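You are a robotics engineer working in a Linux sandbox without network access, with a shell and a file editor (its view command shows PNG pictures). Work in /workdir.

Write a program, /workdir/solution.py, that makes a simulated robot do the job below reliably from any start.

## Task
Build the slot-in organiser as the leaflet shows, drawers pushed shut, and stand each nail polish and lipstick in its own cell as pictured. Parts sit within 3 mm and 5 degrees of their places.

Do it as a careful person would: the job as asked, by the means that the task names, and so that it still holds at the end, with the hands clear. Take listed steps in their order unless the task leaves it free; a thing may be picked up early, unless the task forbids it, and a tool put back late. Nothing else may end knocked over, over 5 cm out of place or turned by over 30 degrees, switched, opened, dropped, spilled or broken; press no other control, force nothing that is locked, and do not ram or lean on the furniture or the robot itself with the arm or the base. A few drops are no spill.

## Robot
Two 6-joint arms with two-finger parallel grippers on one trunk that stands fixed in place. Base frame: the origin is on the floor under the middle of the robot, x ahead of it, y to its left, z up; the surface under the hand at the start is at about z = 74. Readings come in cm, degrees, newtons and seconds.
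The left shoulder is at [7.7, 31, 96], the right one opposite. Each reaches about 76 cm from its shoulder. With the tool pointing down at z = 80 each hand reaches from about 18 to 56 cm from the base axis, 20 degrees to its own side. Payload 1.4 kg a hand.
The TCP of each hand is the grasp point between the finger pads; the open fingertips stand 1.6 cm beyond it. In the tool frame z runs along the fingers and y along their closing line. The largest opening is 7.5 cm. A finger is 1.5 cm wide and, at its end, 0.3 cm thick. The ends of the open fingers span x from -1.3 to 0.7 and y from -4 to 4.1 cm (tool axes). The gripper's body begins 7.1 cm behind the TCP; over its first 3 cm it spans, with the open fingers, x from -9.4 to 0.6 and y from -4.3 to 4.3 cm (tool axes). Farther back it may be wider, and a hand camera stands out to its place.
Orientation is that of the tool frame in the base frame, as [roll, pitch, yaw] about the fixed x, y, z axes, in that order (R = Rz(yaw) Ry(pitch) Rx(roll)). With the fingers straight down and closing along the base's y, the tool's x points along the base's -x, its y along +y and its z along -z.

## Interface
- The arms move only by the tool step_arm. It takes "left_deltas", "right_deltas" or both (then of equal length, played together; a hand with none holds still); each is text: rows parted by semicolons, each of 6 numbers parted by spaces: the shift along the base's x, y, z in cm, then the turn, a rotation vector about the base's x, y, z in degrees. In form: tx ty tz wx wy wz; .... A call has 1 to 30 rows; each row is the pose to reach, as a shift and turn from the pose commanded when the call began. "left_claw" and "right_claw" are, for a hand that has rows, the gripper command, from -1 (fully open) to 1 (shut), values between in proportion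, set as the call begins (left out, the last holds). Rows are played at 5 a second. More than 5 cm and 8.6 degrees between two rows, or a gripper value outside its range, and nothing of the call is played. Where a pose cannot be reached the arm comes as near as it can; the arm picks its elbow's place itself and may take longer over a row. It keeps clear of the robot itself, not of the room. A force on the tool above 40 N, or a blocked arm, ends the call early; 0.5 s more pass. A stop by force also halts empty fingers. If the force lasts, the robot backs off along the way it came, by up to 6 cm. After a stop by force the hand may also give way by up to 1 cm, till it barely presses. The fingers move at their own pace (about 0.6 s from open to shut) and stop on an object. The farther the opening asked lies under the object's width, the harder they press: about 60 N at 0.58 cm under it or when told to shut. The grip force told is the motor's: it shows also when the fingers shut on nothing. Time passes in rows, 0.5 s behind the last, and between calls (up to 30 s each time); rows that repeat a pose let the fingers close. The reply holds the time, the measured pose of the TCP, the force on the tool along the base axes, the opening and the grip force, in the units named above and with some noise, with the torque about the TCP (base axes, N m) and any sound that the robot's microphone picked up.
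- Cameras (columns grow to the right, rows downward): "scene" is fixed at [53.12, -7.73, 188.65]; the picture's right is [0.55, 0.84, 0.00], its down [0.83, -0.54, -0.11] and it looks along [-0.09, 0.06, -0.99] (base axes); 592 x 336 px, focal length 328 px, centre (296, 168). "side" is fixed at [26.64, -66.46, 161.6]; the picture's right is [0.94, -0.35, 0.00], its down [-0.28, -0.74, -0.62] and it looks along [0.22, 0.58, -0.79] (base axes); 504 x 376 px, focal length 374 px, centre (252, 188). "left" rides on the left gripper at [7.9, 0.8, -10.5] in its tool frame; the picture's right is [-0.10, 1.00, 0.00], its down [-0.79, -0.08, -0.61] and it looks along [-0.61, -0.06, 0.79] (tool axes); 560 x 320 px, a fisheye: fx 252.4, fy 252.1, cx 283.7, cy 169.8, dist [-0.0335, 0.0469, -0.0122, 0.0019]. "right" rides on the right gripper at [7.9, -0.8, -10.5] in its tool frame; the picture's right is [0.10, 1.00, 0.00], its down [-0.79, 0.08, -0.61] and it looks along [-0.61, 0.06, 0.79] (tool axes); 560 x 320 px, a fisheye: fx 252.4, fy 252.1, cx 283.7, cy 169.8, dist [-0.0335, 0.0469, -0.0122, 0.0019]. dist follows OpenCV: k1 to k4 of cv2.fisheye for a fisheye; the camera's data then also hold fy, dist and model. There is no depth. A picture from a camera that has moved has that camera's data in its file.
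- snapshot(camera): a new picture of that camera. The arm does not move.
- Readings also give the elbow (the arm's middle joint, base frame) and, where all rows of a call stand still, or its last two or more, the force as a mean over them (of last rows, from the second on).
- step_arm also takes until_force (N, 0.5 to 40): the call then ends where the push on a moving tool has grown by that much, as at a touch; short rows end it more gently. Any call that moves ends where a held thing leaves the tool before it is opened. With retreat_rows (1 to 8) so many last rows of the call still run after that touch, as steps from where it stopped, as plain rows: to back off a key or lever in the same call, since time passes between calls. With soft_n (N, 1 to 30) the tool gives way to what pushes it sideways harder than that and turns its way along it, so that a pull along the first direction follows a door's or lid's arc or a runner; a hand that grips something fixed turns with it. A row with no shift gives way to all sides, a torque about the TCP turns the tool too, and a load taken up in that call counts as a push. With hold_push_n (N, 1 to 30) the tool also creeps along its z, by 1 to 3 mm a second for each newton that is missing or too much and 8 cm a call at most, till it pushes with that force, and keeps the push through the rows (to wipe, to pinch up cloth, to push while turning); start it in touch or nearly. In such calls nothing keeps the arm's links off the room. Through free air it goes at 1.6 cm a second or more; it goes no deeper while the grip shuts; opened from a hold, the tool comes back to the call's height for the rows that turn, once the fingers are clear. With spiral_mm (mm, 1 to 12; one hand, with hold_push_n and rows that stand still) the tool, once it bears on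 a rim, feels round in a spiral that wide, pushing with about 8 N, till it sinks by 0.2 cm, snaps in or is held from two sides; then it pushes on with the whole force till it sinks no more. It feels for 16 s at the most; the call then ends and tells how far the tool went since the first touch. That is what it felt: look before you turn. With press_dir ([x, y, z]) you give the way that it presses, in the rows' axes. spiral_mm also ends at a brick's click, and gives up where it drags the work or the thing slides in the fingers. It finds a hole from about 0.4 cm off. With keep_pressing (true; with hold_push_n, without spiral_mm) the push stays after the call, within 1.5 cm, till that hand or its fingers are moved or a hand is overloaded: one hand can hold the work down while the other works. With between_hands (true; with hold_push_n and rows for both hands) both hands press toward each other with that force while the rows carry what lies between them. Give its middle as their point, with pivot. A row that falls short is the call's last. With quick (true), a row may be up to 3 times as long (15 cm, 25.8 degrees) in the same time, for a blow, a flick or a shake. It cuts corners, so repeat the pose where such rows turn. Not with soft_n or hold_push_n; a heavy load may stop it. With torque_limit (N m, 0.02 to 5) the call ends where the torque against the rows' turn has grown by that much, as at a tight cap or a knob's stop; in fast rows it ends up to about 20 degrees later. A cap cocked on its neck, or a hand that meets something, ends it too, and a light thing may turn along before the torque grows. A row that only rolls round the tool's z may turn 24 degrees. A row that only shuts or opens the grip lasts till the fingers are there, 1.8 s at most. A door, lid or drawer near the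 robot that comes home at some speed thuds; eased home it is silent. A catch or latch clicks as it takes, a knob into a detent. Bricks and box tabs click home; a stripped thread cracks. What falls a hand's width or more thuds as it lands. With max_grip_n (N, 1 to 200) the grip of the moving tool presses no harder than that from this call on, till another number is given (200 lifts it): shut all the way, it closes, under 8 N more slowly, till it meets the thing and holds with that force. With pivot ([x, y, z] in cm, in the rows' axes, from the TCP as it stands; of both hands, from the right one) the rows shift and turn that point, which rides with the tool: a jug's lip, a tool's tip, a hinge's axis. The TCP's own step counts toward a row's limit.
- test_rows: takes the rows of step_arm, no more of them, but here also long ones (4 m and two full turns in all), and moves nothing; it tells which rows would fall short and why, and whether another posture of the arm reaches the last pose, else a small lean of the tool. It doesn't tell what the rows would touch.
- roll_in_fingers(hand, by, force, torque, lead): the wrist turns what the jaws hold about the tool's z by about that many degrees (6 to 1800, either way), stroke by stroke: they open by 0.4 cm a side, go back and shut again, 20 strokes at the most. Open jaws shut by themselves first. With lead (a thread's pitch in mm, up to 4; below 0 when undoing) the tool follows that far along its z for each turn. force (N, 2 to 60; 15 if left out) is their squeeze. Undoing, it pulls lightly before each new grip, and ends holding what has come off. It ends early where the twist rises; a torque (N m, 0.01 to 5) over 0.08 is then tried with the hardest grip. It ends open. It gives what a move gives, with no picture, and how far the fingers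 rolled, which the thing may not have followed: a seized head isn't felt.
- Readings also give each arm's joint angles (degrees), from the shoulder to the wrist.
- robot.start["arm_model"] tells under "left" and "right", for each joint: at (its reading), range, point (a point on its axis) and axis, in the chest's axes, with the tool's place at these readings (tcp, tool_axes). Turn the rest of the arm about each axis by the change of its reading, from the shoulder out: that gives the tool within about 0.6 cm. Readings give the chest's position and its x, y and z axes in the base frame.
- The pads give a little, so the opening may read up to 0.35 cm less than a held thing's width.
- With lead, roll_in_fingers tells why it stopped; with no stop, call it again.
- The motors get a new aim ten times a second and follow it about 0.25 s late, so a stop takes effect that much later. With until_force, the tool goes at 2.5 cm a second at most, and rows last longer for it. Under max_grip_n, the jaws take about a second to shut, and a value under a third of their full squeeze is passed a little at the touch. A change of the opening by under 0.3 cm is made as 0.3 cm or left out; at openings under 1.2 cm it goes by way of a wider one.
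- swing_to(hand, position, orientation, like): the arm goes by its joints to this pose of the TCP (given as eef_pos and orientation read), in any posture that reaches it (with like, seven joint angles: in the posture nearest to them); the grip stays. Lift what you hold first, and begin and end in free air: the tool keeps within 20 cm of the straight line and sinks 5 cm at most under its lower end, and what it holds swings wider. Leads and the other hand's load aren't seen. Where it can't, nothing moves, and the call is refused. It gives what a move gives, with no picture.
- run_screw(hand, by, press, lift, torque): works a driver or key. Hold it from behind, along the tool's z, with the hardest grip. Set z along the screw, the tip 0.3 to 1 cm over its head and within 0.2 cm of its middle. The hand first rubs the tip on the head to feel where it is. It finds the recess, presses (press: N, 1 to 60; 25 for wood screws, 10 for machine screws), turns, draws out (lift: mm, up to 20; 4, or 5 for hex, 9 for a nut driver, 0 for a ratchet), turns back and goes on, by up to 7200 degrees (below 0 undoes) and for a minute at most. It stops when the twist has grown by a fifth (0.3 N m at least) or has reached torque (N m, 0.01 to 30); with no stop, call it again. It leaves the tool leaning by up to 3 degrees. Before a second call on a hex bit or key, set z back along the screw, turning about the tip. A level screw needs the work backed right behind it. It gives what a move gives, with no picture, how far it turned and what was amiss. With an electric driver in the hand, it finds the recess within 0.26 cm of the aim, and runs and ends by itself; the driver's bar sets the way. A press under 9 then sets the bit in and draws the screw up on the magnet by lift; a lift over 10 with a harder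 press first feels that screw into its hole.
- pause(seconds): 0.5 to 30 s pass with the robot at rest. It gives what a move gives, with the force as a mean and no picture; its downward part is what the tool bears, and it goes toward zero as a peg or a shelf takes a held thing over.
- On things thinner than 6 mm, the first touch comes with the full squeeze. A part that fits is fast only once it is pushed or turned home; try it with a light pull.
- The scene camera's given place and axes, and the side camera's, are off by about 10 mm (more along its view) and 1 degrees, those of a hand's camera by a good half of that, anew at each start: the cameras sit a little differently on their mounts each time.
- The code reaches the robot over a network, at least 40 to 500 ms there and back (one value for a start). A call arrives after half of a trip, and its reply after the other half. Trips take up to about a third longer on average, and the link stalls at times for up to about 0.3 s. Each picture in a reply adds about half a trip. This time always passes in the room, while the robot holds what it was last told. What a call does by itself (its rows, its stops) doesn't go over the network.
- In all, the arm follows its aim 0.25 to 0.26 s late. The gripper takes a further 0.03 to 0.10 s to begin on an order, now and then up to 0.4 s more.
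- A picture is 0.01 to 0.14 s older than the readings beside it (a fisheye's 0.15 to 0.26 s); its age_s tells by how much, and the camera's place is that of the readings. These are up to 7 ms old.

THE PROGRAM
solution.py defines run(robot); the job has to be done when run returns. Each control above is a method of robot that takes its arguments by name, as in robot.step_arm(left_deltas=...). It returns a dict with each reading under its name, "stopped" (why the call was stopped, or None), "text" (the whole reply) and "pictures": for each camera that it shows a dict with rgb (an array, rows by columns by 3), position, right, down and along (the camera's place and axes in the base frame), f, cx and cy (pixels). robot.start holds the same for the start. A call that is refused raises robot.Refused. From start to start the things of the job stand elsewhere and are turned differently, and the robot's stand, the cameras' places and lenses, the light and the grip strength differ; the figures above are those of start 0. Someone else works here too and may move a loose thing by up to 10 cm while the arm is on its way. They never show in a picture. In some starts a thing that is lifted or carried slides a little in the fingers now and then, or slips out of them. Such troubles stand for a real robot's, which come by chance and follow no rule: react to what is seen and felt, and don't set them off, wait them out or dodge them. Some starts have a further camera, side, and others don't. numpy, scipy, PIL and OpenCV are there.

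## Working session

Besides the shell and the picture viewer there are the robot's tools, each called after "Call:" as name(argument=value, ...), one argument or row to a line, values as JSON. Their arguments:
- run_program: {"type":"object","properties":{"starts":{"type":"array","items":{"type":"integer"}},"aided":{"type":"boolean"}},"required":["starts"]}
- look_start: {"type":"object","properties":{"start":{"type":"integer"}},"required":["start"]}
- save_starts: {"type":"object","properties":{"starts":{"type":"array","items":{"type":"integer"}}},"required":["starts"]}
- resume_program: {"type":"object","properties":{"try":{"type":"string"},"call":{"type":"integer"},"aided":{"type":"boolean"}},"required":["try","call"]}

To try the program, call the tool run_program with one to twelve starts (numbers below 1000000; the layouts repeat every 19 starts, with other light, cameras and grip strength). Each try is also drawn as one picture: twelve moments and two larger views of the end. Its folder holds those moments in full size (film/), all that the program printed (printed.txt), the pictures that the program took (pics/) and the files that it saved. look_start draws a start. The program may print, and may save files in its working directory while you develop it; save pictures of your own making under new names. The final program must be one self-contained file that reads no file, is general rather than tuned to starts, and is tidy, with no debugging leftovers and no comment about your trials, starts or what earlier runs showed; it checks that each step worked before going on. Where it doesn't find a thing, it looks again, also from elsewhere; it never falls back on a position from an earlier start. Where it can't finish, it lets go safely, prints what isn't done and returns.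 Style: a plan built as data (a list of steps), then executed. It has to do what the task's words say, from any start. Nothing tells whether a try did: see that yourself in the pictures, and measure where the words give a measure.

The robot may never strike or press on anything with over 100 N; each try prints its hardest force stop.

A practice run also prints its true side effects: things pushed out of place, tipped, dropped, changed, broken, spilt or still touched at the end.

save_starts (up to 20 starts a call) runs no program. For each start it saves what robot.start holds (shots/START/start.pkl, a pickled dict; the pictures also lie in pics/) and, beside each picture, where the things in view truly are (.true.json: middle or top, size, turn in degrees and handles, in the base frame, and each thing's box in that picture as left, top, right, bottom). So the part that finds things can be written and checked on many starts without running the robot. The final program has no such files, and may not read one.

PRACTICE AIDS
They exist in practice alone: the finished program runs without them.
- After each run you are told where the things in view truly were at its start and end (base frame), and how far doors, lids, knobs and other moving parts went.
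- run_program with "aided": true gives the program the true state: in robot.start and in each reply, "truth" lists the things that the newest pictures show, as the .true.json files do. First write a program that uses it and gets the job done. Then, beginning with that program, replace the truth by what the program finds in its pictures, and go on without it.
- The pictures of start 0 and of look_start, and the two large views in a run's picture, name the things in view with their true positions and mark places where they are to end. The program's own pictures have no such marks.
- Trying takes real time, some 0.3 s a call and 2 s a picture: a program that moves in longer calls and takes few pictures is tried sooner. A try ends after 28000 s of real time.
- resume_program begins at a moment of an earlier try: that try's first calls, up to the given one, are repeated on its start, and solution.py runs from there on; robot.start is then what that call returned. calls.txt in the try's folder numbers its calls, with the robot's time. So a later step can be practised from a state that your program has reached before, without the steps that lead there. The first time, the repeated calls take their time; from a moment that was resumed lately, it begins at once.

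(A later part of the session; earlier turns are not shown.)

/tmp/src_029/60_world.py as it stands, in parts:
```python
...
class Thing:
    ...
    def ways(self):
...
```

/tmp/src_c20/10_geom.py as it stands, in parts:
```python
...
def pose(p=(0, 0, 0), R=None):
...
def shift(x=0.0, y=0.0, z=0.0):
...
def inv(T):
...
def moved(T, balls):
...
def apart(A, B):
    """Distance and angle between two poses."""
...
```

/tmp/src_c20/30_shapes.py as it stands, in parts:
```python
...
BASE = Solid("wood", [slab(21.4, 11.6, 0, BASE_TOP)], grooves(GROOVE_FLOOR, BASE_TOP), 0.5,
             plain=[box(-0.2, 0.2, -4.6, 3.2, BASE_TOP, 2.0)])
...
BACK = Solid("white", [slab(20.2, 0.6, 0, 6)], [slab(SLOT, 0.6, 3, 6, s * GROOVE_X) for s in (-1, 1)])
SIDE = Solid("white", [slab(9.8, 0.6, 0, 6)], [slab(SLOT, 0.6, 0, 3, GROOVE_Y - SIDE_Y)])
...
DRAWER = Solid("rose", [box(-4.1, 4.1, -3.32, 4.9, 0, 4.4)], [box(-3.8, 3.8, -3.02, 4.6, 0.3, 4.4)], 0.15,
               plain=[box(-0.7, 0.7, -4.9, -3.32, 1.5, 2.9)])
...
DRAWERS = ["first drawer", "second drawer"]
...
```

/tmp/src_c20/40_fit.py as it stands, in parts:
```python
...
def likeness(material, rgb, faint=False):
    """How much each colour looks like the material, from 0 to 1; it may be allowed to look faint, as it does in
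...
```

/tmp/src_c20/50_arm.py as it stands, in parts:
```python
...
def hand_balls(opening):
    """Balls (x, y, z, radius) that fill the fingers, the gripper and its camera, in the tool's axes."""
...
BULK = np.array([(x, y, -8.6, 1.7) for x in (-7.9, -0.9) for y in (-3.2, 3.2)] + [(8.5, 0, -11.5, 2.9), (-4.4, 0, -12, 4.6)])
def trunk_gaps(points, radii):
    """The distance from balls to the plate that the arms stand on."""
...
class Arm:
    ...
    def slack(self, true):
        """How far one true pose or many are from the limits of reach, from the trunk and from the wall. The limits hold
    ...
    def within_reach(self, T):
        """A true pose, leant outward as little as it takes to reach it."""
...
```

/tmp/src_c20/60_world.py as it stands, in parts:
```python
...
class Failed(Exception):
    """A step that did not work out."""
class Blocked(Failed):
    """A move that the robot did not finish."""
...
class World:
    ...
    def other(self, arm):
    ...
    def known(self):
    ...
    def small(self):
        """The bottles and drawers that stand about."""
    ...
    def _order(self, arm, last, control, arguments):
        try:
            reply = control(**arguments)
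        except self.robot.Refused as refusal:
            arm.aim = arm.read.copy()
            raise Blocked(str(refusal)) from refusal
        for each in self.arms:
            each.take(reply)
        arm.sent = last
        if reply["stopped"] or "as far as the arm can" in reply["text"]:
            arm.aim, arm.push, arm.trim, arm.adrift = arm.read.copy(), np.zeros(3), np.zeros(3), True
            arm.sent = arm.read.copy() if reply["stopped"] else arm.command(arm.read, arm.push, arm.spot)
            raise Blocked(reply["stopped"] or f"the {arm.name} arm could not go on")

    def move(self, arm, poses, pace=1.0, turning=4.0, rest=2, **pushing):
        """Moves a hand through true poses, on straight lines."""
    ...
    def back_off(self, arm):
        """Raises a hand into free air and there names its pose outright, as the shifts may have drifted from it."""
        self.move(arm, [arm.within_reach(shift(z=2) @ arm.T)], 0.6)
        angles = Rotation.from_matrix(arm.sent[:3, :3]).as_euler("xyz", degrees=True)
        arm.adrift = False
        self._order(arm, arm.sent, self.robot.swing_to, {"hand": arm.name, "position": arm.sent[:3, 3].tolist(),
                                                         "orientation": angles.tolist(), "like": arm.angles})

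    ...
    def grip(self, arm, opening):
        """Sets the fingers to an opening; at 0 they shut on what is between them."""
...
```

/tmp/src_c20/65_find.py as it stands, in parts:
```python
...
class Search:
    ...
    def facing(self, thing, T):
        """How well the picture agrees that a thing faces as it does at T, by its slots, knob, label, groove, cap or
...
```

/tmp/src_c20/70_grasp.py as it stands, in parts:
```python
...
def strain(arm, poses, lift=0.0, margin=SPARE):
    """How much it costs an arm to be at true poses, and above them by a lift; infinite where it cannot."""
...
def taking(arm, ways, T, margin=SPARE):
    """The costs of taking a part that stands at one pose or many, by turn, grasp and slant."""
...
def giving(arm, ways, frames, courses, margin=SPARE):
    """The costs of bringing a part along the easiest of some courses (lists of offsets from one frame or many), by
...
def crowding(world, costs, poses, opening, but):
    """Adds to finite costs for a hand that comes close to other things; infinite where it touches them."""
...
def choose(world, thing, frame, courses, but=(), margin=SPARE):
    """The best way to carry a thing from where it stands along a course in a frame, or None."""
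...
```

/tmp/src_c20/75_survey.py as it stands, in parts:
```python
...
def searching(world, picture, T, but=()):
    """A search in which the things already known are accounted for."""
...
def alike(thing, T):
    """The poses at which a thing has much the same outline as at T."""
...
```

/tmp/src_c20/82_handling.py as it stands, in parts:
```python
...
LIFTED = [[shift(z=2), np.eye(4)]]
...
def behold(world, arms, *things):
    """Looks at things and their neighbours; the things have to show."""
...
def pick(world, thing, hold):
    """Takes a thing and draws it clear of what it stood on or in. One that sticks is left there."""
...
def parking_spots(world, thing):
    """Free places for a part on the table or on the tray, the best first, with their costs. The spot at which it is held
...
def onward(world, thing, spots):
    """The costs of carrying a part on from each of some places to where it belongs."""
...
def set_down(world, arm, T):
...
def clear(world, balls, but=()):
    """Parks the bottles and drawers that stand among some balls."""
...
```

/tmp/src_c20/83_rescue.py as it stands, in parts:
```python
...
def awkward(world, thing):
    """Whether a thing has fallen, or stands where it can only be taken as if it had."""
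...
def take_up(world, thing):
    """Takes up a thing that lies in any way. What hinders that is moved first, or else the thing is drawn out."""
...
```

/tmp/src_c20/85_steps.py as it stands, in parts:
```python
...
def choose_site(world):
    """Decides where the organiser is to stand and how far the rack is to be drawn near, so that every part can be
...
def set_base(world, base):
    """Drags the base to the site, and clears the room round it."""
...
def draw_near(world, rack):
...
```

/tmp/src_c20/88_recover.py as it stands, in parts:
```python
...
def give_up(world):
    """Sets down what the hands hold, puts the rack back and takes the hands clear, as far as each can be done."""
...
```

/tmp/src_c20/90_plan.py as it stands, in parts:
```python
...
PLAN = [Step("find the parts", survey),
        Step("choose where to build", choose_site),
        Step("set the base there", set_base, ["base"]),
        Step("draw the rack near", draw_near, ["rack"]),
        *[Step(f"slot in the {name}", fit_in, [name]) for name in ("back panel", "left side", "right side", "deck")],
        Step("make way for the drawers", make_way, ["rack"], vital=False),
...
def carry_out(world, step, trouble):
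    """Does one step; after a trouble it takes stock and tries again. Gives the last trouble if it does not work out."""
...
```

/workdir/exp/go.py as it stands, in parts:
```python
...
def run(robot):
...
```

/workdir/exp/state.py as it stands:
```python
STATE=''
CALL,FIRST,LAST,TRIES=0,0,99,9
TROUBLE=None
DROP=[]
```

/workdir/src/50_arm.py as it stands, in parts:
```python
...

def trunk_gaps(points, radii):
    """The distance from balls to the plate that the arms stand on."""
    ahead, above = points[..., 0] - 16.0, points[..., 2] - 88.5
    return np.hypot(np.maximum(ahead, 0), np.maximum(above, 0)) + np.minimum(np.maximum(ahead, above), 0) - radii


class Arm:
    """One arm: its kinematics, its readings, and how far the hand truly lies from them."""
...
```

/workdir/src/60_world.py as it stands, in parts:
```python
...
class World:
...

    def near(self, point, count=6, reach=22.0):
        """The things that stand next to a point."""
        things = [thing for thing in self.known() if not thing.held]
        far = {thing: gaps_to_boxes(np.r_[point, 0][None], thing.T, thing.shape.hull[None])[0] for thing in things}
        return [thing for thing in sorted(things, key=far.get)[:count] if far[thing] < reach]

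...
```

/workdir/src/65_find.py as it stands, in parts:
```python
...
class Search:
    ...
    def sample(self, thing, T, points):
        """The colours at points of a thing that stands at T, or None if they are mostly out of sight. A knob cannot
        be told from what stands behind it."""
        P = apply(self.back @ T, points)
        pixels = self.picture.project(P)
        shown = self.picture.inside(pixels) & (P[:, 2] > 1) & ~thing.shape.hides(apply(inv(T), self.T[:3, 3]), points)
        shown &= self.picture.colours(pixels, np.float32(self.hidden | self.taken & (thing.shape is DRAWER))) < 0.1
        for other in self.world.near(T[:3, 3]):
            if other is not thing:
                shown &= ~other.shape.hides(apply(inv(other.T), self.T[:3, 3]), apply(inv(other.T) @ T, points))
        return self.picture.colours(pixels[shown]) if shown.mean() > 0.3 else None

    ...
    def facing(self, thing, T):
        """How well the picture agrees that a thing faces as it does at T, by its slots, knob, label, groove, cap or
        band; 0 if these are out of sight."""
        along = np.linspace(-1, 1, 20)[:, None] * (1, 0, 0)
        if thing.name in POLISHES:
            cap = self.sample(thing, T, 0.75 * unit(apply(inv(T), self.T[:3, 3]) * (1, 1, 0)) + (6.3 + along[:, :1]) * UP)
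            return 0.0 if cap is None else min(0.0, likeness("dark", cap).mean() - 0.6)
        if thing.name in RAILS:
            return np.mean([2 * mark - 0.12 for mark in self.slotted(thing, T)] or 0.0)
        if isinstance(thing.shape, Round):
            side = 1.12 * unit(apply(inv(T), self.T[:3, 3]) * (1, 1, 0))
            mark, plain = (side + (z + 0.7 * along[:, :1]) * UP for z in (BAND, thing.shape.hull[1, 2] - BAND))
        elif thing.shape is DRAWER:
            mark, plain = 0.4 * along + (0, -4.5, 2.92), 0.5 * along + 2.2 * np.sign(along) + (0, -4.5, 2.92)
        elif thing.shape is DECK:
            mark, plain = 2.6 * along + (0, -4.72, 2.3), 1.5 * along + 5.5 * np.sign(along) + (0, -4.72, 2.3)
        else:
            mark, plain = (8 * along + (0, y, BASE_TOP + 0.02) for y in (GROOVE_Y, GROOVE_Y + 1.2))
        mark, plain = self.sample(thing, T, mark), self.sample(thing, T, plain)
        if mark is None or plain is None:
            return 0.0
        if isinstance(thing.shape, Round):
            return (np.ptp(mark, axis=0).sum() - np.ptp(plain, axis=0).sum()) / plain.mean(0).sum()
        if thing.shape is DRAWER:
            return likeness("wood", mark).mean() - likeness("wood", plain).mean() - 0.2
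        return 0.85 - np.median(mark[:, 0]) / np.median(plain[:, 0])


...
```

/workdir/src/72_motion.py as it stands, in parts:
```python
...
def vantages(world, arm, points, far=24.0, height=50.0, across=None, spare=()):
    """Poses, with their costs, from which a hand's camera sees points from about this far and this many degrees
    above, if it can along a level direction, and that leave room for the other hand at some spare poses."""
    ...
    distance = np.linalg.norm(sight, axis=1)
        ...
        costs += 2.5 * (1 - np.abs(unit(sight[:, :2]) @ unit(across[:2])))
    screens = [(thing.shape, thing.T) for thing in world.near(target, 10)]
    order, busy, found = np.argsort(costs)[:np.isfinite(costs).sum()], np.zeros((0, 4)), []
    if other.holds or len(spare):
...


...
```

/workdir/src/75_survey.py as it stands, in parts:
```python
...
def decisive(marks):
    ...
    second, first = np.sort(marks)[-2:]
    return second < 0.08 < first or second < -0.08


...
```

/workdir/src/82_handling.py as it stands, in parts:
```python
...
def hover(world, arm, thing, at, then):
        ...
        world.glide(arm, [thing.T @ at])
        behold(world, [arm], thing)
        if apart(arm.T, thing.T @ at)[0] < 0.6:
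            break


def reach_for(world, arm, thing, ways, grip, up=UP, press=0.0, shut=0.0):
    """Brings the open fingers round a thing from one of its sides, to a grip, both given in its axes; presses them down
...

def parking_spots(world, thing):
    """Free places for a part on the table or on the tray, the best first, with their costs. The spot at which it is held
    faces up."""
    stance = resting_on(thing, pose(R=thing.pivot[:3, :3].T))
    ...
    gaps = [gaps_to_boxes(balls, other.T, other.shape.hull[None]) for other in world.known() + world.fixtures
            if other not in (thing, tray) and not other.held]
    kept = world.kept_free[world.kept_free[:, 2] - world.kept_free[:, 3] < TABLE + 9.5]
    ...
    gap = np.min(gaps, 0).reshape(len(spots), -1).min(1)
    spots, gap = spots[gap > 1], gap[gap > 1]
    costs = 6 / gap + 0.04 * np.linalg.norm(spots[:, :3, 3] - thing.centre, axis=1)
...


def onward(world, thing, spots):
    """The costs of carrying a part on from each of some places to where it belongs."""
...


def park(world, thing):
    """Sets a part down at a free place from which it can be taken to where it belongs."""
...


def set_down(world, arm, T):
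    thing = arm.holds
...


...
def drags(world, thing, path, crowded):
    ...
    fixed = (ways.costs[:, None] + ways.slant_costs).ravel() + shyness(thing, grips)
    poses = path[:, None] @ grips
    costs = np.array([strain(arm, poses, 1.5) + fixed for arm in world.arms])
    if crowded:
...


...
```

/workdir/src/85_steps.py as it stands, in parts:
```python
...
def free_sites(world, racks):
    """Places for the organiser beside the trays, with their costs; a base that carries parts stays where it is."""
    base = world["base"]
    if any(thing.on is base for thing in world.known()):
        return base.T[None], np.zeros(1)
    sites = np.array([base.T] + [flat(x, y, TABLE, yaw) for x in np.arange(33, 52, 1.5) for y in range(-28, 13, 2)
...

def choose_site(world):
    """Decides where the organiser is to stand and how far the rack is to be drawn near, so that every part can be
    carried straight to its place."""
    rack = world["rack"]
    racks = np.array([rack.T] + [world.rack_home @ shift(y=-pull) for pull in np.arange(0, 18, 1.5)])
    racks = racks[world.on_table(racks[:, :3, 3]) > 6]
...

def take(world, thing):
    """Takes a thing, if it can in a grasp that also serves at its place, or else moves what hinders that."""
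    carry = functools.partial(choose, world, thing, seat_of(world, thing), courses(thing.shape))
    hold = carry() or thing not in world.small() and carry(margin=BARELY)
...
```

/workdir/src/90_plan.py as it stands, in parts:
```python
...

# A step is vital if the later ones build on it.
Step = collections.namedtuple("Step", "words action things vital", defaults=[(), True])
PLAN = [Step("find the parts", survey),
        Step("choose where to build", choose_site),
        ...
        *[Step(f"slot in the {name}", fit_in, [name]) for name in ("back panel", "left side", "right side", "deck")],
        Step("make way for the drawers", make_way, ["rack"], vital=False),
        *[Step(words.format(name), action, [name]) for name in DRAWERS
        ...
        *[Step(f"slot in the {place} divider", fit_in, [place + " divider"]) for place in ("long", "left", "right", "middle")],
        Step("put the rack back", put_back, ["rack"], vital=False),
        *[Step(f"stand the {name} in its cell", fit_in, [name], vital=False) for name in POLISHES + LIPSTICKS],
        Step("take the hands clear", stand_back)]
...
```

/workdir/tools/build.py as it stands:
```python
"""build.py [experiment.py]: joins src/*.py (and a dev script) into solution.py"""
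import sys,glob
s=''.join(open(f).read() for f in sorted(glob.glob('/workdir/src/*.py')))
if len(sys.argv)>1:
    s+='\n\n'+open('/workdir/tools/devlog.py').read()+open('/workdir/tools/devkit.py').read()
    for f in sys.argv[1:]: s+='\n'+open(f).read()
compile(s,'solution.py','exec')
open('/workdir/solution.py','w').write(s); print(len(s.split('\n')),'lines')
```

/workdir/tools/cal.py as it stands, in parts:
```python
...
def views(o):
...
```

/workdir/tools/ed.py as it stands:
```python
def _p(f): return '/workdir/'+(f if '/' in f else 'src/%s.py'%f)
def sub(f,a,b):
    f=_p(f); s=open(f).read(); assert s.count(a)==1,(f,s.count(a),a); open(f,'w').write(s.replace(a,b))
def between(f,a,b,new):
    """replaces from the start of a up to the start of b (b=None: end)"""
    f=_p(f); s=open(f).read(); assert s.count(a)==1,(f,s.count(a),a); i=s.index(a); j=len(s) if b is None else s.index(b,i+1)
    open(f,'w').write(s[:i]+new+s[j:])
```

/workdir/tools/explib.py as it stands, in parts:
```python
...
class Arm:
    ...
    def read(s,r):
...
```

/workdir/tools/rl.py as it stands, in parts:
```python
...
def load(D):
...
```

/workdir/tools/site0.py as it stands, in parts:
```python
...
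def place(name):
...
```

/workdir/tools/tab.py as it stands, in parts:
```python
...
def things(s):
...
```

```bash
cd /workdir; cat > /tmp/e.py <<'E'
exec(open('/workdir/tools/ed.py').read())
# knob
sub('65_find','''            return likeness("wood", mark).mean() - likeness("wood", plain).mean() - 0.2
''','''            gold = likeness("wood", mark).mean() - likeness("wood", plain).mean()
            return 0.0 if 0.08 < gold < 0.5 else gold - 0.2
''')
sub('65_find','''        for other in self.world.near(T[:3, 3]):
            if other is not thing:
                shown''','''        for other in self.world.near(T[:3, 3]) + self.world.carried():
            if other is not thing:
                shown''')
sub('60_world','''    def near(self, point, count=6''','''    def carried(self):
        return [arm.holds for arm in self.arms if arm.holds]

    def near(self, point, count=6''')
sub('72_motion','''    screens = [(thing.shape, thing.T) for thing in world.near(target, 10)]
''','''    screens = [(thing.shape, thing.T) for thing in world.near(target, 10) + world.carried() * (not len(spare))]
''')
sub('75_survey','return second < 0.08 < first or second < -0.08','return second < 0.08 < first or second < -0.08 < first')
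sub('82_handling','''def reach_for(''','''def check_knob(world, view, drawer):
    """Makes sure that a drawer's knob is on the side that is taken for its front."""
    search, poses = searching(world, view.picture, view.T, but=[drawer]), alike(drawer, drawer.T)
    marks = [search.facing(drawer, T) for T in poses]
    if marks[0] < -0.08 < max(marks):
        drawer.at = poses[np.argmax(marks)]
        raise Failed(f"the {drawer.name} faces another way")


def reach_for(''')
sub('82_handling','''    behold(world, [arm], thing)
    world.grip(arm, ways.opening)
''','''    sight = behold(world, [arm], thing)
    if thing.shape is DRAWER and thing.on is None:
        check_knob(world, sight.views[arm], thing)
    world.grip(arm, ways.opening)
''')
# shoulders
sub('50_arm','''def trunk_gaps(points, radii):
    """The distance from balls to the plate that the arms stand on."""
    ahead, above = points[..., 0] - 16.0, points[..., 2] - 88.5
    return np.hypot(np.maximum(ahead, 0), np.maximum(above, 0)) + np.minimum(np.maximum(ahead, above), 0) - radii
''','''def trunk_gaps(points, radii):
    """The distance from balls to the plate that the arms stand on and, unless they are the links', to the shoulders."""
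    ahead, aside, above = points[..., 0] - 16.0, np.abs(points[..., 1]) - 30.0, points[..., 2] - 88.5
    plate = np.hypot(np.maximum(ahead, 0), np.maximum(above, 0)) + np.minimum(np.maximum(ahead, above), 0)
    shoulder = np.sqrt((ahead + 8.5) ** 2 + aside**2 + (above - 7.5) ** 2) - 5.9
    return np.where(radii > 4, plate, np.minimum(plate, shoulder)) - radii
''')
E
python3 /tmp/e.py; grep -n "class Body" -A16 src/40_fit.py; cat > /tmp/a.py <<'E'
exec(open('/workdir/tools/st.py').read())
rows=[]
for D in sorted(glob.glob('/workdir/runs/04[4-9]_*')+glob.glob('/workdir/runs/050_*')):
    for n,(name,kw,r) in enumerate(load(D)):
        if isinstance(r,dict) and 'left_eef_pos' in r and name!='snapshot':
            for s in ('left','right'):
                T=pose(r[s+'_eef_pos'],Rotation.from_euler('xyz',r[s+'_orientation'],degrees=True).as_matrix())
                b=moved(T,BULK); p=b[:,:3]
                g=np.sqrt((p[:,0]-7.5)**2+(np.abs(p[:,1])-30)**2+(p[:,2]-96)**2)-5.9-b[:,3]+0.5
                if s+'_deltas' in kw or name=='swing_to': rows.append((g[:5].min(),D[-12:],n,s,'as far' in r.get('text',''),p[4].round(1)))
rows.sort(key=lambda r:r[0]); seen={}
for r in rows[:120]:
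    if seen.get((r[1],r[4]),0)<1: print(r)
    seen[(r[1],r[4])]=1
print([r for r in rows if r[4] and r[0]>0][:10])
E
python3 /tmp/a.py | head -24
```

```text
45:class Body:
46-    """A shape or a picture that rides on a node."""
47-
48-    def __init__(self, what, node, at=None, shaded=False):
49-        self.what, self.node, self.at, self.shaded = what, node, np.eye(4) if at is None else at, shaded
50-
51-    @property
52-    def T(self):
53-        return self.node.T @ self.at
54-
55-
56-class Edges:
57-    """The visible edge pieces of one body in one view, and how well the picture fits beside each."""
58-
59-    FINE, BLOOM = 0.5, 0.5
60-
61-    def __init__(self, view, body, screens):
(np.float64(-1.1787994282435093), '/046_start98', 376, 'right', True, array([ 14.4, -28.8,  97.4]))
(np.float64(-1.14811787880156), '/046_start98', 373, 'right', False, array([ 14.5, -29.6,  97.4]))
(np.float64(-1.10975735411161), '/044_start79', 379, 'right', False, array([ 14.4, -28.9,  97.6]))
(np.float64(-1.0532843748334675), '/044_start79', 378, 'right', True, array([ 14.7, -29. ,  95.6]))
(np.float64(-1.0127422791710727), '050_start117', 381, 'right', True, array([ 14.6, -28.7,  95.2]))
(np.float64(-0.9316043697270486), '050_start117', 388, 'right', False, array([ 14.5, -28.6,  97.8]))
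(np.float64(0.27636092559335923), '049_start109', 177, 'right', False, array([  9.3, -35.5, 102.3]))
(np.float64(0.5430430087205314), '049_start106', 147, 'right', False, array([ 15.4, -26. ,  95.7]))
(np.float64(1.5810358084517397), '049_start103', 697, 'right', False, array([  9.6, -25.3, 104.5]))
(np.float64(2.320332595269669), '/046_start91', 14, 'right', False, array([ 16.3, -30.3, 102. ]))
(np.float64(2.3237542643723885), '/044_start87', 243, 'left', False, array([14. , 21.6, 96. ]))
(np.float64(2.7867213191466456), '/045_start81', 207, 'left', False, array([ 17.6,  28.4, 100.2]))
(np.float64(3.0821188894204643), '050_start113', 232, 'left', False, array([ 14.9,  31.4, 104.5]))
(np.float64(3.6377364292908365), '049_start110', 65, 'right', False, array([ 19.2, -28.3,  97.6]))
(np.float64(3.670056657692513), '/044_start77', 578, 'right', False, array([  8.5, -26.3, 107.3]))
(np.float64(3.708369318597914), '/044_start84', 268, 'right', False, array([ 12.5, -20.5, 101.3]))
(np.float64(3.91455949270544), '050_start122', 40, 'right', False, array([ 14.3, -19.9,  97.1]))
(np.float64(4.004353903185551), '/044_start80', 214, 'left', False, array([ 15.9,  30.4, 105. ]))
(np.float64(4.12643687099246), '/048_start89', 46, 'left', False, array([14.5, 19.8, 96.9]))
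(np.float64(4.249254359129049), '/046_start90', 303, 'right', False, array([ 12.2, -19.6, 101.1]))
(np.float64(4.4392474167711935), '050_start125', 11, 'right', False, array([ 18. , -23. ,  97.6]))
(np.float64(4.838594128014545), '/044_start83', 262, 'left', False, array([16.1, 20.1, 95.5]))
(np.float64(4.917578801356493), '049_start102', 288, 'left', False, array([15.7, 19.6, 95.5]))
(np.float64(5.133611567973087), '/044_start82', 281, 'left', False, array([19.3, 36.2, 97.7]))
```

```bash
cd /workdir; sed -n 1,25p src/60_world.py | head -40; head -22 src/10_geom.py; cat exp/go.py | head -70; cat tools/mock.py
```

```text
# ----------------------------------------------------------------------------------------------
# What is known of the room, and the robot's moves and looks in it
# ----------------------------------------------------------------------------------------------

TABLE, TABLE_LENGTH, LONGEST_ROW = 74.0, 160.0, (4.8, 8.3)

# How far a thing may lie from where it is taken to be: deviations along and about its axes.
ROUGH = np.array([1.2, 1.2, 0.05, 0.2, 0.2, 4.0])
FALLEN = np.array([1.0, 1.0, 1.0, 9.0, 9.0, 6.0])
ALOFT = np.array([0.7, 0.7, 0.7, 3.0, 3.0, 3.0])
STANDING = np.array([0.3, 0.3, 0.05, 0.2, 0.2, 2.0])
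IN_HAND = np.array([0.4, 0.05, 0.4, 1.2, 4.0, 1.0])
PINCHED = np.array([0.4, 0.15, 0.3, 4.0, 5.0, 1.5])
RAILED = np.array([0.3, 0.15, 0.03, 3.5, 0.2, 0.5])
LEANING = np.array([0.5, 0.15, 0.03, 7.0, 0.2, 0.5])
RUNNING = np.array([0.1, 0.8, 0.03, 0.2, 0.1, 1.0])
LET_GO = np.array([0.15, 0.15, 0.25, 1.5, 1.5, 1.0])
ON_FLOOR = np.array([0.3, 0.05, 0.02, 0.5, 1.0, 1.0])
SEATED = np.array([0.03, 0.03, 0.03, 0.3, 0.1, 0.1])
DENSITY = {"wood": 0.65, "white": 1.15, "rose": 1.0}


class Failed(Exception):
import collections
import functools
import itertools
import math

import cv2
import numpy as np
from scipy import ndimage
from scipy.spatial import ConvexHull, cKDTree
from scipy.spatial.distance import cdist
from scipy.spatial.transform import Rotation

# ----------------------------------------------------------------------------------------------
# Poses: 4 x 4 matrices, in centimetres and degrees
# ----------------------------------------------------------------------------------------------

RAD = math.pi / 180
UP = np.array([0.0, 0.0, 1.0])


def unit(v):
    v = np.asarray(v, float)

_regroup0=regroup
def regroup(w,step,trouble,count=1):
    import traceback
    if not isinstance(trouble,Failed): print('BUG',''.join(traceback.format_exception(type(trouble),trouble,trouble.__traceback__))[-500:])
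    str(trouble)=='dropped' or print('F',NOW[0],'c%d'%w.robot.n,str(trouble)[:60]); dev('FAILED',trouble); mark(w,'f%d_%d'%(NOW[0],NOW[2])); NOW[2]+=1
    dev('##',NOW[0],NOW[1].action.__name__,*NOW[1].things,NOW[2])
    return _regroup0(w,step,trouble,count)
NOW=[0,None,0]
def run(robot):
    global ATTEMPTS
    robot=Logged(robot); ATTEMPTS=TRIES; e=None
    if STATE: robot.n=CALL; w=undump(robot,STATE)
    else: w=World(robot)
    if TROUBLE: e=Lost(w[TROUBLE]) if TROUBLE in w.things else Failed(TROUBLE)
    for k,s in list(enumerate(PLAN))[FIRST:LAST]:
        NOW[:]=k,s,0; dev('##',k,s.action.__name__,*s.things,0)
        e=carry_out(w,s,e)
        if e:
            print('GAVE UP',k,e); dev('FAILED',e); mark(w,'end')
            if s.vital: return
        else: mark(w,str(k+1))
    print('done to',LAST)
"""mock.py state_file... : plays the plan with ideal kinematics and no pictures"""
import sys,os,time,traceback,glob
sys.path.insert(0,'/workdir/tools')
os.makedirs('/tmp/mock%d'%os.getpid(),exist_ok=True)
files=[os.path.abspath(f) for f in sys.argv[1:] if not f.startswith('-')]; V='-v' in sys.argv
os.chdir('/tmp/mock%d'%os.getpid())
for _f in sorted(glob.glob('/workdir/src/*.py'))+['/workdir/tools/devlog.py','/workdir/tools/devkit.py']: exec(compile(open(_f).read(),_f,'exec'))
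class Rb: n=0; t=0; pics=0
def play(self,arm,readings,push=(0,0,0),spot=(0,0,0),rest=0,claw=None,nudges=()):
    sl=min(arm.slack(arm.true(T)) for T in readings)
    if sl<-0.05: note('UNREACHABLE %.1f'%sl)
    for T in [arm.aim]+list(readings): pass
    gap=between_arms(self,arm,[arm.true(T) for T in readings[::2]]).min()
    if gap<4: note('ARMS %.1f'%gap)
    g=min(self.gaps(arm.balls(arm.true(T),arm.opening),[x for x in self.known() if x.name==getattr(self,'target',None)]).min() for T in readings)
    if g<0.05 and not any(fr.name=='drag' for fr in traceback.extract_stack()):
        B=np.vstack([arm.balls(arm.true(T),arm.opening) for T in readings]); who=min([(gaps_to_boxes(B,x.T,x.shape.boxes).min(),x.name,B[np.argmin(gaps_to_boxes(B,x.T,x.shape.boxes)),3]) for x in self.known()+self.fixtures if x.name!=self.target and not x.held]+[(trunk_gaps(B,B[:,3]).min()+.5,'trunk',0)])
        note('HAND %.1f %s r%.1f'%(g,*who[1:]))
    arm.aim=arm.read=readings[-1]; arm.joints=arm.solve(arm.read)[0]
    self.robot.n+=1; self.robot.t+=0.2*(len(readings)+rest)+0.8
def grip(self,arm,opening):
    arm.opening=opening or (self.tw if self.target else 0)
    if not opening and NOW[0]=='push_shut': arm.opening=0.0
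class Seen:
    def adopt(s): return s
    def sure(s,*a,**k): return True
def look(self,arms,things,**k):
    self.robot.pics+=len(arms); NOW[2]=max(NOW[2],len(arms)); return Seen()
World.play,World.grip,World.look=play,grip,look
_reach=reach_for
def reach_for(world,arm,thing,ways,grip,*a,**k):
    world.target=thing.name; world.tw=ways.width; note('%s:%s'%(arm.name[0],short(thing.name))+'(%.0f)'%(180-tilt_of(thing.T@grip))*V,1); return _reach(world,arm,thing,ways,grip,*a,**k)
NOW=['',[],0]
def note(s,plain=0):
    if not plain: s='<%s@%s>'%(s,next(fr.name for fr in traceback.extract_stack()[::-1] if fr.name not in('note','play','move','glide','relax')))
    if s not in NOW[1] or plain: NOW[1].append(s)
for fn in files:
    w=undump(Rb(),open(fn).read().split('\n')[1]); out=[]; t0=time.process_time(); w.target=None; w.rack_home=w['rack'].T
    for k,s in list(enumerate(PLAN))[1:]:
        NOW[:]=s.action.__name__,[],0; t=time.process_time()
        try: s.action(w,*map(w.things.get,s.things))
        except Failed as e: out.append('FAILED %d %s %s %s'%(k,s.things,NOW[1],e)); open('/workdir/v/mock_fail.txt','w').write('0\n'+dump(w)); break
        if s.action is choose_site: NOW[1].append('site(%.0f,%.0f|%.0f) pull %.1f'%(*w.site[:2,3],yaw_of(w.site),apart(w.rack_near,w.rack_home)[0]))
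        if s.action is fit_in and NOW[2]<2: NOW[1].append('alone')
        if V or any(x[0] in '<sa' for x in NOW[1]) or len(NOW[1])>1: out.append('%d:'%k+' '.join(NOW[1])+(' %.0fs'%(time.process_time()-t) if V else ''))
    print(fn.split('/')[-2],'calls',w.robot.n,'pics',w.robot.pics,'t %.0f cpu %.0f'%(w.robot.t,time.process_time()-t0),' | '.join(out),flush=True)
```

```bash
cd /workdir; grep -n "parking_spots\|Blocked" src/*.py | cut -c1-150; cat > /tmp/e.py <<'E'
exec(open('/workdir/tools/ed.py').read())
sub('82_handling','view.picture, view.T','view.what, view.T')
# parking
sub('82_handling','''def parking_spots(world, thing):
    """Free places for a part on the table or on the tray, the best first, with their costs. The spot at which it is held
    faces up."""''','''def parking_spots(world, thing, but=()):
    """The best free places for a part on the table or on the tray, to the left and to the right, with their costs. The spot
    at which it is held faces up."""''')
sub('82_handling','if other not in (thing, tray) and not other.held]','if other not in (thing, tray, *but) and not other.held]')
between('82_handling','    spots, gap = spots[gap > 1]','def onward(','''    spots, gap = spots[gap > 0.3], gap[gap > 0.3]
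    costs = 6 / gap + 0.04 * np.linalg.norm(spots[:, :3, 3] - thing.centre, axis=1)
    order = np.argsort(costs)
    best = np.concatenate([order[(spots[order, 1, 3] > 0) == left][:750] for left in (True, False)])
    return spots[best] @ stance, costs[best]


''')
between('82_handling','def park(world, thing):','def set_down(','''def berths(world, thing, but=()):
    """A few free places that a part can be carried to, and from there on to where it belongs; the best first."""
    ways, (spots, costs) = thing.ways, parking_spots(world, thing, but)
    costs += onward(world, thing, spots)
    if thing.held:
        poses = spots[:, None] @ ways.turns @ inv(thing.at)
        now = crowding(world, strain(thing.on, poses, 2), shift(z=0.35) @ poses, ways.width + 1.2, [thing])
        spots, costs = spots @ ways.turns[now.argmin(1)], costs + now.min(1)
    else:
        costs += np.min([giving(arm, ways, spots, LIFTED).min(1) + taking(arm, ways, thing.T).min((0, 2)) + ways.costs
                         for arm in world.arms], (0, 2))
    return spots[np.argsort(costs)[:min(16, np.isfinite(costs).sum())]]


def park(world, thing):
    """Sets a part down at a free place. Where there is none for a drawer, bottles make room for the next attempt."""
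    if awkward(world, thing):
        take_up(world, thing)
    for T in berths(world, thing):
        hold = None if thing.held else choose(world, thing, T, LIFTED)
        if hold:
            pick(world, thing, hold)
        if thing.held:
            return set_down(world, thing.on, T @ hold.give if hold else T)
    if thing.shape is DRAWER:
        for T in berths(world, thing, [other for other in world.small() if other.shape is not DRAWER])[:1]:
            clear(world, moved(T, thing.balls + (0, 0, 0, 1.5)), but=map(world.things.get, DRAWERS))
    raise Failed(f"no free place for the {thing.name}")


''')
sub('82_handling','but=map(world.things.get, DRAWERS))','but=[world[name] for name in DRAWERS])')
# dragging a base with panels
sub('82_handling','''    poses = path[:, None] @ grips
''','''    panels = [other for other in world.known() if other.on is thing and thing.shape is BASE]
    if panels:
        fixed = crowding(world, fixed, shift(z=0.9) @ thing.T @ grips, ways.opening, set(world.known()) - set(panels))
    poses, but = path[:, None] @ grips, but + panels
''')
sub('85_steps','''    """Places for the organiser beside the trays, with their costs; a base that carries parts stays where it is."""
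    base = world["base"]
    if any(thing.on is base for thing in world.known()):
''','''    """Places for the organiser beside the trays, with their costs; a base without a free groove stays where it is."""
    base = world["base"]
    if world["right side"].on is base:
''')
between('85_steps','def take(world, thing):','    carry = functools','''def rearrange(world):
    choose_site(world)
    set_base(world, world["base"])
    draw_near(world, world["rack"])


def take(world, thing):
    """Takes a thing, if it can in a grasp that also serves at its place, or else moves what hinders that. A base that has
    left its site is brought back first, while that can be done."""
    if thing.shape in (BACK, SIDE) and apart(world["base"].T, world.site)[0] > 3:
        return rearrange(world)
''')
sub('85_steps','''    else:
        choose_site(world)
        set_base(world, world["base"])
        draw_near(world, world["rack"])
''','''    else:
        rearrange(world)
''')
# a hand that cannot rise
sub('60_world','''            raise Blocked(reply["stopped"] or f"the {arm.name} arm could not go on")''',
'''            raise Blocked(reply["stopped"]) if reply["stopped"] else Cramped(f"the {arm.name} arm could not go on")''')
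sub('60_world','''        """Raises a hand into free air and there names its pose outright, as the shifts may have drifted from it."""
        self.move(arm, [arm.within_reach(shift(z=2) @ arm.T)], 0.6)
''','''        """Raises a hand into free air, aslant if it has to, and there names its pose outright, as the shifts may have
        drifted from it."""
        try:
            self.move(arm, [arm.within_reach(shift(z=2) @ arm.T)], 0.6)
        except Cramped:
            poses = np.array([shift(*way) @ arm.T for way in itertools.product((-2, 0, 2), (-2, 0, 2), [1.5])])
            room = self.room(poses, hand_balls(round(arm.opening, 1)))
            self.move(arm, [poses[np.argmax(arm.slack(poses) + 10 * np.minimum(room, 0.5))]], 0.6)
''')
between('90_plan','# A step is vital','PLAN = [','''# What follows if a step fails: the end, as later ones build on it; the next step; or another go before the last step.
STOP, SKIP, DEFER = range(3)
Step = collections.namedtuple("Step", "words action things failing", defaults=[(), STOP])
''')
sub('90_plan','make_way, ["rack"], vital=False)','make_way, ["rack"], SKIP)')
sub('90_plan','put_back, ["rack"], vital=False)','put_back, ["rack"], DEFER)')
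sub('90_plan','[name], vital=False)','[name], DEFER)')
between('90_plan','def run(robot):',None,'''def run(robot):
    world, steps, trouble, undone = World(robot), list(PLAN), None, []
    while steps:
        step = steps.pop(0)
        trouble = carry_out(world, step, trouble)
        if trouble and step.failing == DEFER:
            steps.insert(-1, step._replace(failing=SKIP))
        elif trouble:
            print(f"Could not {step.words}: {trouble}.")
            undone.append(step)
            if step.failing == STOP:
                give_up(world)
                undone, steps = undone + steps, []
    print("Not done: " + "; ".join(step.words for step in undone) + "." if undone else "The organiser is built and filled.")
''')
sub('exp/go.py','''    for k,s in list(enumerate(PLAN))[FIRST:LAST]:
''','''    steps=list(enumerate(PLAN))[FIRST:LAST]
    while steps:
        k,s=steps.pop(0)
''')
sub('exp/go.py','''            if s.vital: return
''','''            if s.failing==STOP: return
            if s.failing==DEFER and LAST>90: steps.insert(-1,(k,s._replace(failing=SKIP)))
''')
E
python3 /tmp/e.py; sed -n 24,36p src/60_world.py; grep -rn "vital" tools/*.py exp/go.py src | head
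```

```text
src/60_world.py:29:class Blocked(Failed):
src/60_world.py:167:            raise Blocked(str(refusal)) from refusal
src/60_world.py:174:            raise Blocked(reply["stopped"] or f"the {arm.name} arm could not go on")
src/72_motion.py:145:            except (NoWay, Blocked):
src/82_handling.py:161:def parking_spots(world, thing):
src/82_handling.py:201:    ways, (spots, costs) = thing.ways, parking_spots(world, thing)

class Failed(Exception):
    """A step that did not work out."""


class Blocked(Failed):
    """A move that the robot did not finish."""


class Thing:
    """A part: loose in the room, or riding at a pose on a hand or on another part. One that is upset may lie in any way."""

    def __init__(self, name, shape):
```

```bash
cd /workdir; cat > /tmp/e.py <<'E'
exec(open('/workdir/tools/ed.py').read())
sub('60_world','''    """A move that the robot did not finish."""
''','''    """A move that the robot did not finish."""


class Cramped(Blocked):
    """A move that ended at the limit of an arm's reach or at the robot's own body."""
''')
E
python3 /tmp/e.py; (python3 tools/mock.py runs/050_start125/state_1.txt runs/050_start117/state_1.txt -v > /tmp/o1 2>&1 & python3 tools/mock.py -v runs/050_start121/state_5.txt > /tmp/o2 2>&1; wait); cat /tmp/o1 /tmp/o2 | cut -c1-1500
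```

```text
Traceback (most recent call last):
  File "/workdir/tools/mock.py", line 41, in <module>
    try: s.action(w,*map(w.things.get,s.things))
         ~~~~~~~~^^^^^^^^^^^^^^^^^^^^^^^^^^^^^^^
  File "/workdir/src/85_steps.py", line 93, in set_base
    slide(world, base, world.site, 2.0, (1.3, 5), vias)
    ~~~~~^^^^^^^^^^^^^^^^^^^^^^^^^^^^^^^^^^^^^^^^^^^^^^
  File "/workdir/src/85_steps.py", line 85, in slide
    drag(world, thing, *plan[0], pull)
    ~~~~^^^^^^^^^^^^^^^^^^^^^^^^^^^^^^
  File "/workdir/src/82_handling.py", line 300, in drag
    clear(world, np.vstack(swept + [hand]), but=set(riders) - set(in_the_way(world, hand[:first], 0.5)))
    ~~~~~^^^^^^^^^^^^^^^^^^^^^^^^^^^^^^^^^^^^^^^^^^^^^^^^^^^^^^^^^^^^^^^^^^^^^^^^^^^^^^^^^^^^^^^^^^^^^^^
  File "/workdir/src/82_handling.py", line 250, in clear
    park(world, thing)
    ~~~~^^^^^^^^^^^^^^
  File "/workdir/src/82_handling.py", line 219, in park
    pick(world, thing, hold)
    ~~~~^^^^^^^^^^^^^^^^^^^^
  File "/workdir/src/82_handling.py", line 115, in pick
    seize(world, thing, hold)
    ~~~~~^^^^^^^^^^^^^^^^^^^^
  File "/workdir/tools/devkit.py", line 103, in seize
    dev('  SEIZE',h.arm.name,'ways %d cost %.1f'%(([GRASPS[x.shape]]+RESCUES[x.shape]).index(h.ways),h.cost),f(h.ways.spots[h.index][:3,3],1),'tool tilt %.0f'%(180-tilt_of(x.T@h.take@h.ways.taken[h.index,h.slant]))); return _seize0(w,x,h)
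                                                                                                                                                                                                                                ~~~~~~~^^^^^^^
  File "/workdir/src/82_handling.py", line 96, in seize
    before = reach_for(world, arm, thing, ways, grip, (hold.take @ at)[:3, 2], press)
  File "/workdir/tools/mock.py", line 32, in reach_for
    world.target=thing.name; world.tw=ways.width; note('%s:%s'%(arm.name[0],short(thing.name))+'(%.0f)'%(180-tilt_of(thing.T@grip))*V,1); return _reach(world,arm,thing,ways,grip,*a,**k)
                                                                                                                                                 ~~~~~~^^^^^^^^^^^^^^^^^^^^^^^^^^^^^^^^^^
  File "/workdir/src/82_handling.py", line 71, in reach_for
    check_knob(world, sight.views[arm], thing)
                      ^^^^^^^^^^^
AttributeError: 'Seen' object has no attribute 'views'
Traceback (most recent call last):
  File "/workdir/tools/mock.py", line 41, in <module>
    try: s.action(w,*map(w.things.get,s.things))
         ~~~~~~~~^^^^^^^^^^^^^^^^^^^^^^^^^^^^^^^
  File "/workdir/src/85_steps.py", line 275, in fit_in
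    strokes, turned = fetch(world, thing)
                      ~~~~~^^^^^^^^^^^^^^
  File "/workdir/src/85_steps.py", line 164, in fetch
    take(world, thing)
    ~~~~^^^^^^^^^^^^^^
  File "/workdir/src/85_steps.py", line 131, in take
    return pick(world, thing, hold)
  File "/workdir/src/82_handling.py", line 115, in pick
    seize(world, thing, hold)
    ~~~~~^^^^^^^^^^^^^^^^^^^^
  File "/workdir/tools/devkit.py", line 103, in seize
    dev('  SEIZE',h.arm.name,'ways %d cost %.1f'%(([GRASPS[x.shape]]+RESCUES[x.shape]).index(h.ways),h.cost),f(h.ways.spots[h.index][:3,3],1),'tool tilt %.0f'%(180-tilt_of(x.T@h.take@h.ways.taken[h.index,h.slant]))); return _seize0(w,x,h)
                                                                                                                                                                                                                                ~~~~~~~^^^^^^^
  File "/workdir/src/82_handling.py", line 96, in seize
    before = reach_for(world, arm, thing, ways, grip, (hold.take @ at)[:3, 2], press)
  File "/workdir/tools/mock.py", line 32, in reach_for
    world.target=thing.name; world.tw=ways.width; note('%s:%s'%(arm.name[0],short(thing.name))+'(%.0f)'%(180-tilt_of(thing.T@grip))*V,1); return _reach(world,arm,thing,ways,grip,*a,**k)
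                                                                                                                                                 ~~~~~~^^^^^^^^^^^^^^^^^^^^^^^^^^^^^^^^^^
  File "/workdir/src/82_handling.py", line 71, in reach_for
    check_knob(world, sight.views[arm], thing)
                      ^^^^^^^^^^^
AttributeError: 'Seen' object has no attribute 'views'
```

```bash
cd /workdir; cat > /tmp/e.py <<'E'
exec(open('/workdir/tools/ed.py').read())
sub('tools/mock.py','class Seen:\n','check_knob=lambda *a:None\nclass Seen:\n    views=collections.defaultdict(int)\n')
E
python3 /tmp/e.py; (python3 tools/mock.py runs/050_start125/state_1.txt runs/050_start117/state_1.txt  > /tmp/o1 2>&1 & python3 tools/mock.py -v runs/050_start121/state_5.txt > /tmp/o2 2>&1; wait); cat /tmp/o1 /tmp/o2 | cut -c1-1500 | tail; ls st
```

```text
050_start125 calls 338 pics 215 t 1107 cpu 36 1:site(42,-16|-135) pull 15.0 | 2:r:firdra r:bas r:pinlip r:purlip | 3:r:oralip l:rac | 9:r:firdra r:firdra
050_start117 calls 279 pics 189 t 921 cpu 28 1:site(39,-6|-105) pull 0.0
050_start121 calls 291 pics 193 t 985 cpu 30 1:site(48,-10|-135) pull 0.0 4s | 2:r:oralip(5) r:bas(6) 10s | 3: 0s | 4:r:bacpan(10) 1s | 5:l:lefsid(40) 1s | 6:l:rigsid(36) 1s | 7:r:dec(23) 1s | 8: 0s | 9:r:firdra(5) 1s | 10: 1s | 11:r:secdra(0) 1s | 12: 1s | 13:r:londiv(22) 1s | 14:l:lefdiv(30) 1s | 15:r:rigdiv(15) 1s | 16:r:middiv(20) 1s | 17: 0s | 18:r:teapol(25) 1s | 19:r:yelpol(20) 0s | 20:r:blupol(15) 1s | 21:r:grepol(10) 1s | 22:l:redlip(35) 1s | 23:r:pinlip(30) 1s | 24:l:purlip(30) 1s | 25:r:oralip(5) 1s | 26: 0s
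0
1
10
11
12
13
14
15
16
17
18
2
3
4
5
6
7
8
9
```

```bash
cd /workdir; python3 tools/go.py 8 9 050_start121 5; (nohup python3 tools/mock.py st/{0,1,2,3,4,5,6,7,8,9,10,11,12,13,14,15,16,17,18}/s.txt > /tmp/mockall 2>&1 &) 
```

```text
3554 lines
call 109
```

Call:
resume_program(
  try="050_start121",
  call=109,
)

```text
start 121: the program ran to its end; ended at 514 s after 124 calls; force stops 0; side effects: none; picture: runs/051_start121/film.png
truly, at the start (base frame, cm): organiser base middle [51.5, -13.1, 75.0], turned -31.0 degrees; back panel middle [68.6, 15.6, 77.5], turned -91.0 degrees; side panel middle [64.4, 22.0, 77.5], turned -91.0 degrees; side panel middle [64.0, 9.4, 77.5], turned -91.0 degrees; small drawer middle [54.0, -42.5, 76.7], turned -92.0 degrees; small drawer middle [53.6, -54.5, 76.7], turned -92.0 degrees; top deck middle [66.6, -48.9, 76.2], turned -92.0 degrees; long divider middle [59.8, 15.8, 76.0], turned -91.0 degrees; short divider middle [55.7, 21.9, 76.0], turned -91.0 degrees; short divider middle [55.4, 9.9, 76.0], turned -91.0 degrees; short divider middle [51.4, 16.1, 76.0], turned -91.0 degrees; teal nail polish middle [44.8, -53.6, 78.5], turned -95.0 degrees; yellow nail polish middle [42.5, -29.5, 78.0], turned 44.0 degrees; blue nail polish middle [39.9, -45.4, 78.0], turned -90.0 degrees; green nail polish middle [45.3, -45.4, 78.5], turned -92.0 degrees; red lipstick middle [52.4, 25.6, 78.2], turned 171.0 degrees
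truly, at the end (base frame, cm): organiser base middle [47.7, -10.8, 75.0], turned -136.0 degrees; back panel middle [50.3, -13.4, 77.8], turned -136.0 degrees; side panel middle [54.2, -4.7, 77.8], turned -46.0 degrees; side panel middle [41.3, -17.0, 77.8], turned -46.0 degrees; small drawer middle [54.0, -42.5, 76.7], turned -92.0 degrees; small drawer middle [53.6, -54.5, 76.7], turned -92.0 degrees; top deck middle [47.7, -10.8, 81.9], turned -136.0 degrees; long divider middle [45.4, 16.4, 76.0], turned -92.0 degrees; short divider middle [41.4, 22.5, 76.0], turned -92.0 degrees; short divider middle [40.8, 10.6, 76.0], turned -92.0 degrees; short divider middle [36.9, 16.7, 76.0], turned -92.0 degrees; teal nail polish middle [44.8, -53.6, 78.5], turned -95.0 degrees; yellow nail polish middle [59.9, -31.8, 78.0], turned -2.0 degrees; blue nail polish middle [39.9, -45.4, 78.0], turned -90.0 degrees; green nail polish middle [45.3, -45.4, 78.5], turned -92.0 degrees; red lipstick middle [38.2, 26.3, 78.2], turned 171.0 degrees
done to 8
```

```bash
cd /workdir; python3 tools/go.py 13 9 050_start115 11
```

```text
3554 lines
call 223
```

Call:
resume_program(
  try="050_start115",
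  call=223,
)

```text
start 115: the program ran to its end; ended at 556 s after 46 calls; force stops 0; side effects: none; picture: runs/052_start115/film.png
truly, at the start (base frame, cm): organiser base middle [45.2, -2.8, 75.0], turned -19.0 degrees; back panel middle [58.7, 21.5, 77.5], turned -90.0 degrees; side panel middle [54.3, 27.8, 77.5], turned -90.0 degrees; side panel middle [54.3, 15.2, 77.5], turned -90.0 degrees; small drawer middle [41.2, -38.2, 76.7], turned 90.0 degrees; small drawer middle [41.5, -48.1, 76.7], turned -92.0 degrees; top deck middle [54.5, -42.6, 76.2], turned -92.0 degrees; long divider middle [49.9, 21.5, 76.0], turned -90.0 degrees; short divider middle [45.7, 27.5, 76.0], turned -90.0 degrees; short divider middle [45.7, 15.5, 76.0], turned -90.0 degrees; short divider middle [41.5, 21.5, 76.0], turned -90.0 degrees; teal nail polish middle [33.0, -44.6, 78.5], turned -92.0 degrees; yellow nail polish middle [33.4, -21.8, 78.0], turned 62.0 degrees; blue nail polish middle [32.8, -50.4, 78.5], turned -92.0 degrees; green nail polish middle [33.3, -38.8, 78.5], turned -92.0 degrees; red lipstick middle [38.4, 32.8, 78.2], turned 89.0 degrees
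truly, at the end (base frame, cm): organiser base middle [40.9, -6.0, 75.0], turned -106.0 degrees; back panel middle [44.5, -7.0, 77.8], turned -106.0 degrees; side panel middle [43.5, 2.6, 77.8], turned -16.0 degrees; side panel middle [38.6, -14.6, 77.8], turned -16.0 degrees; small drawer middle [38.2, -9.8, 77.8], turned -107.0 degrees; small drawer middle [40.7, -1.3, 77.8], turned -107.0 degrees; top deck middle [40.9, -6.0, 81.9], turned -106.0 degrees; long divider middle [49.9, 20.9, 76.0], turned -89.0 degrees; short divider middle [45.7, 26.8, 76.0], turned -89.0 degrees; short divider middle [45.8, 14.8, 76.0], turned -89.0 degrees; short divider middle [41.5, 20.8, 76.0], turned -89.0 degrees; teal nail polish middle [33.0, -44.6, 78.5], turned -92.0 degrees; yellow nail polish middle [33.4, -21.8, 78.0], turned 62.0 degrees; blue nail polish middle [32.8, -50.4, 78.5], turned -92.0 degrees; green nail polish middle [33.3, -38.8, 78.5], turned -92.0 degrees; red lipstick middle [38.3, 32.1, 78.2], turned 89.0 degrees
F 11 c225 the second drawer faces another way
done to 13
```

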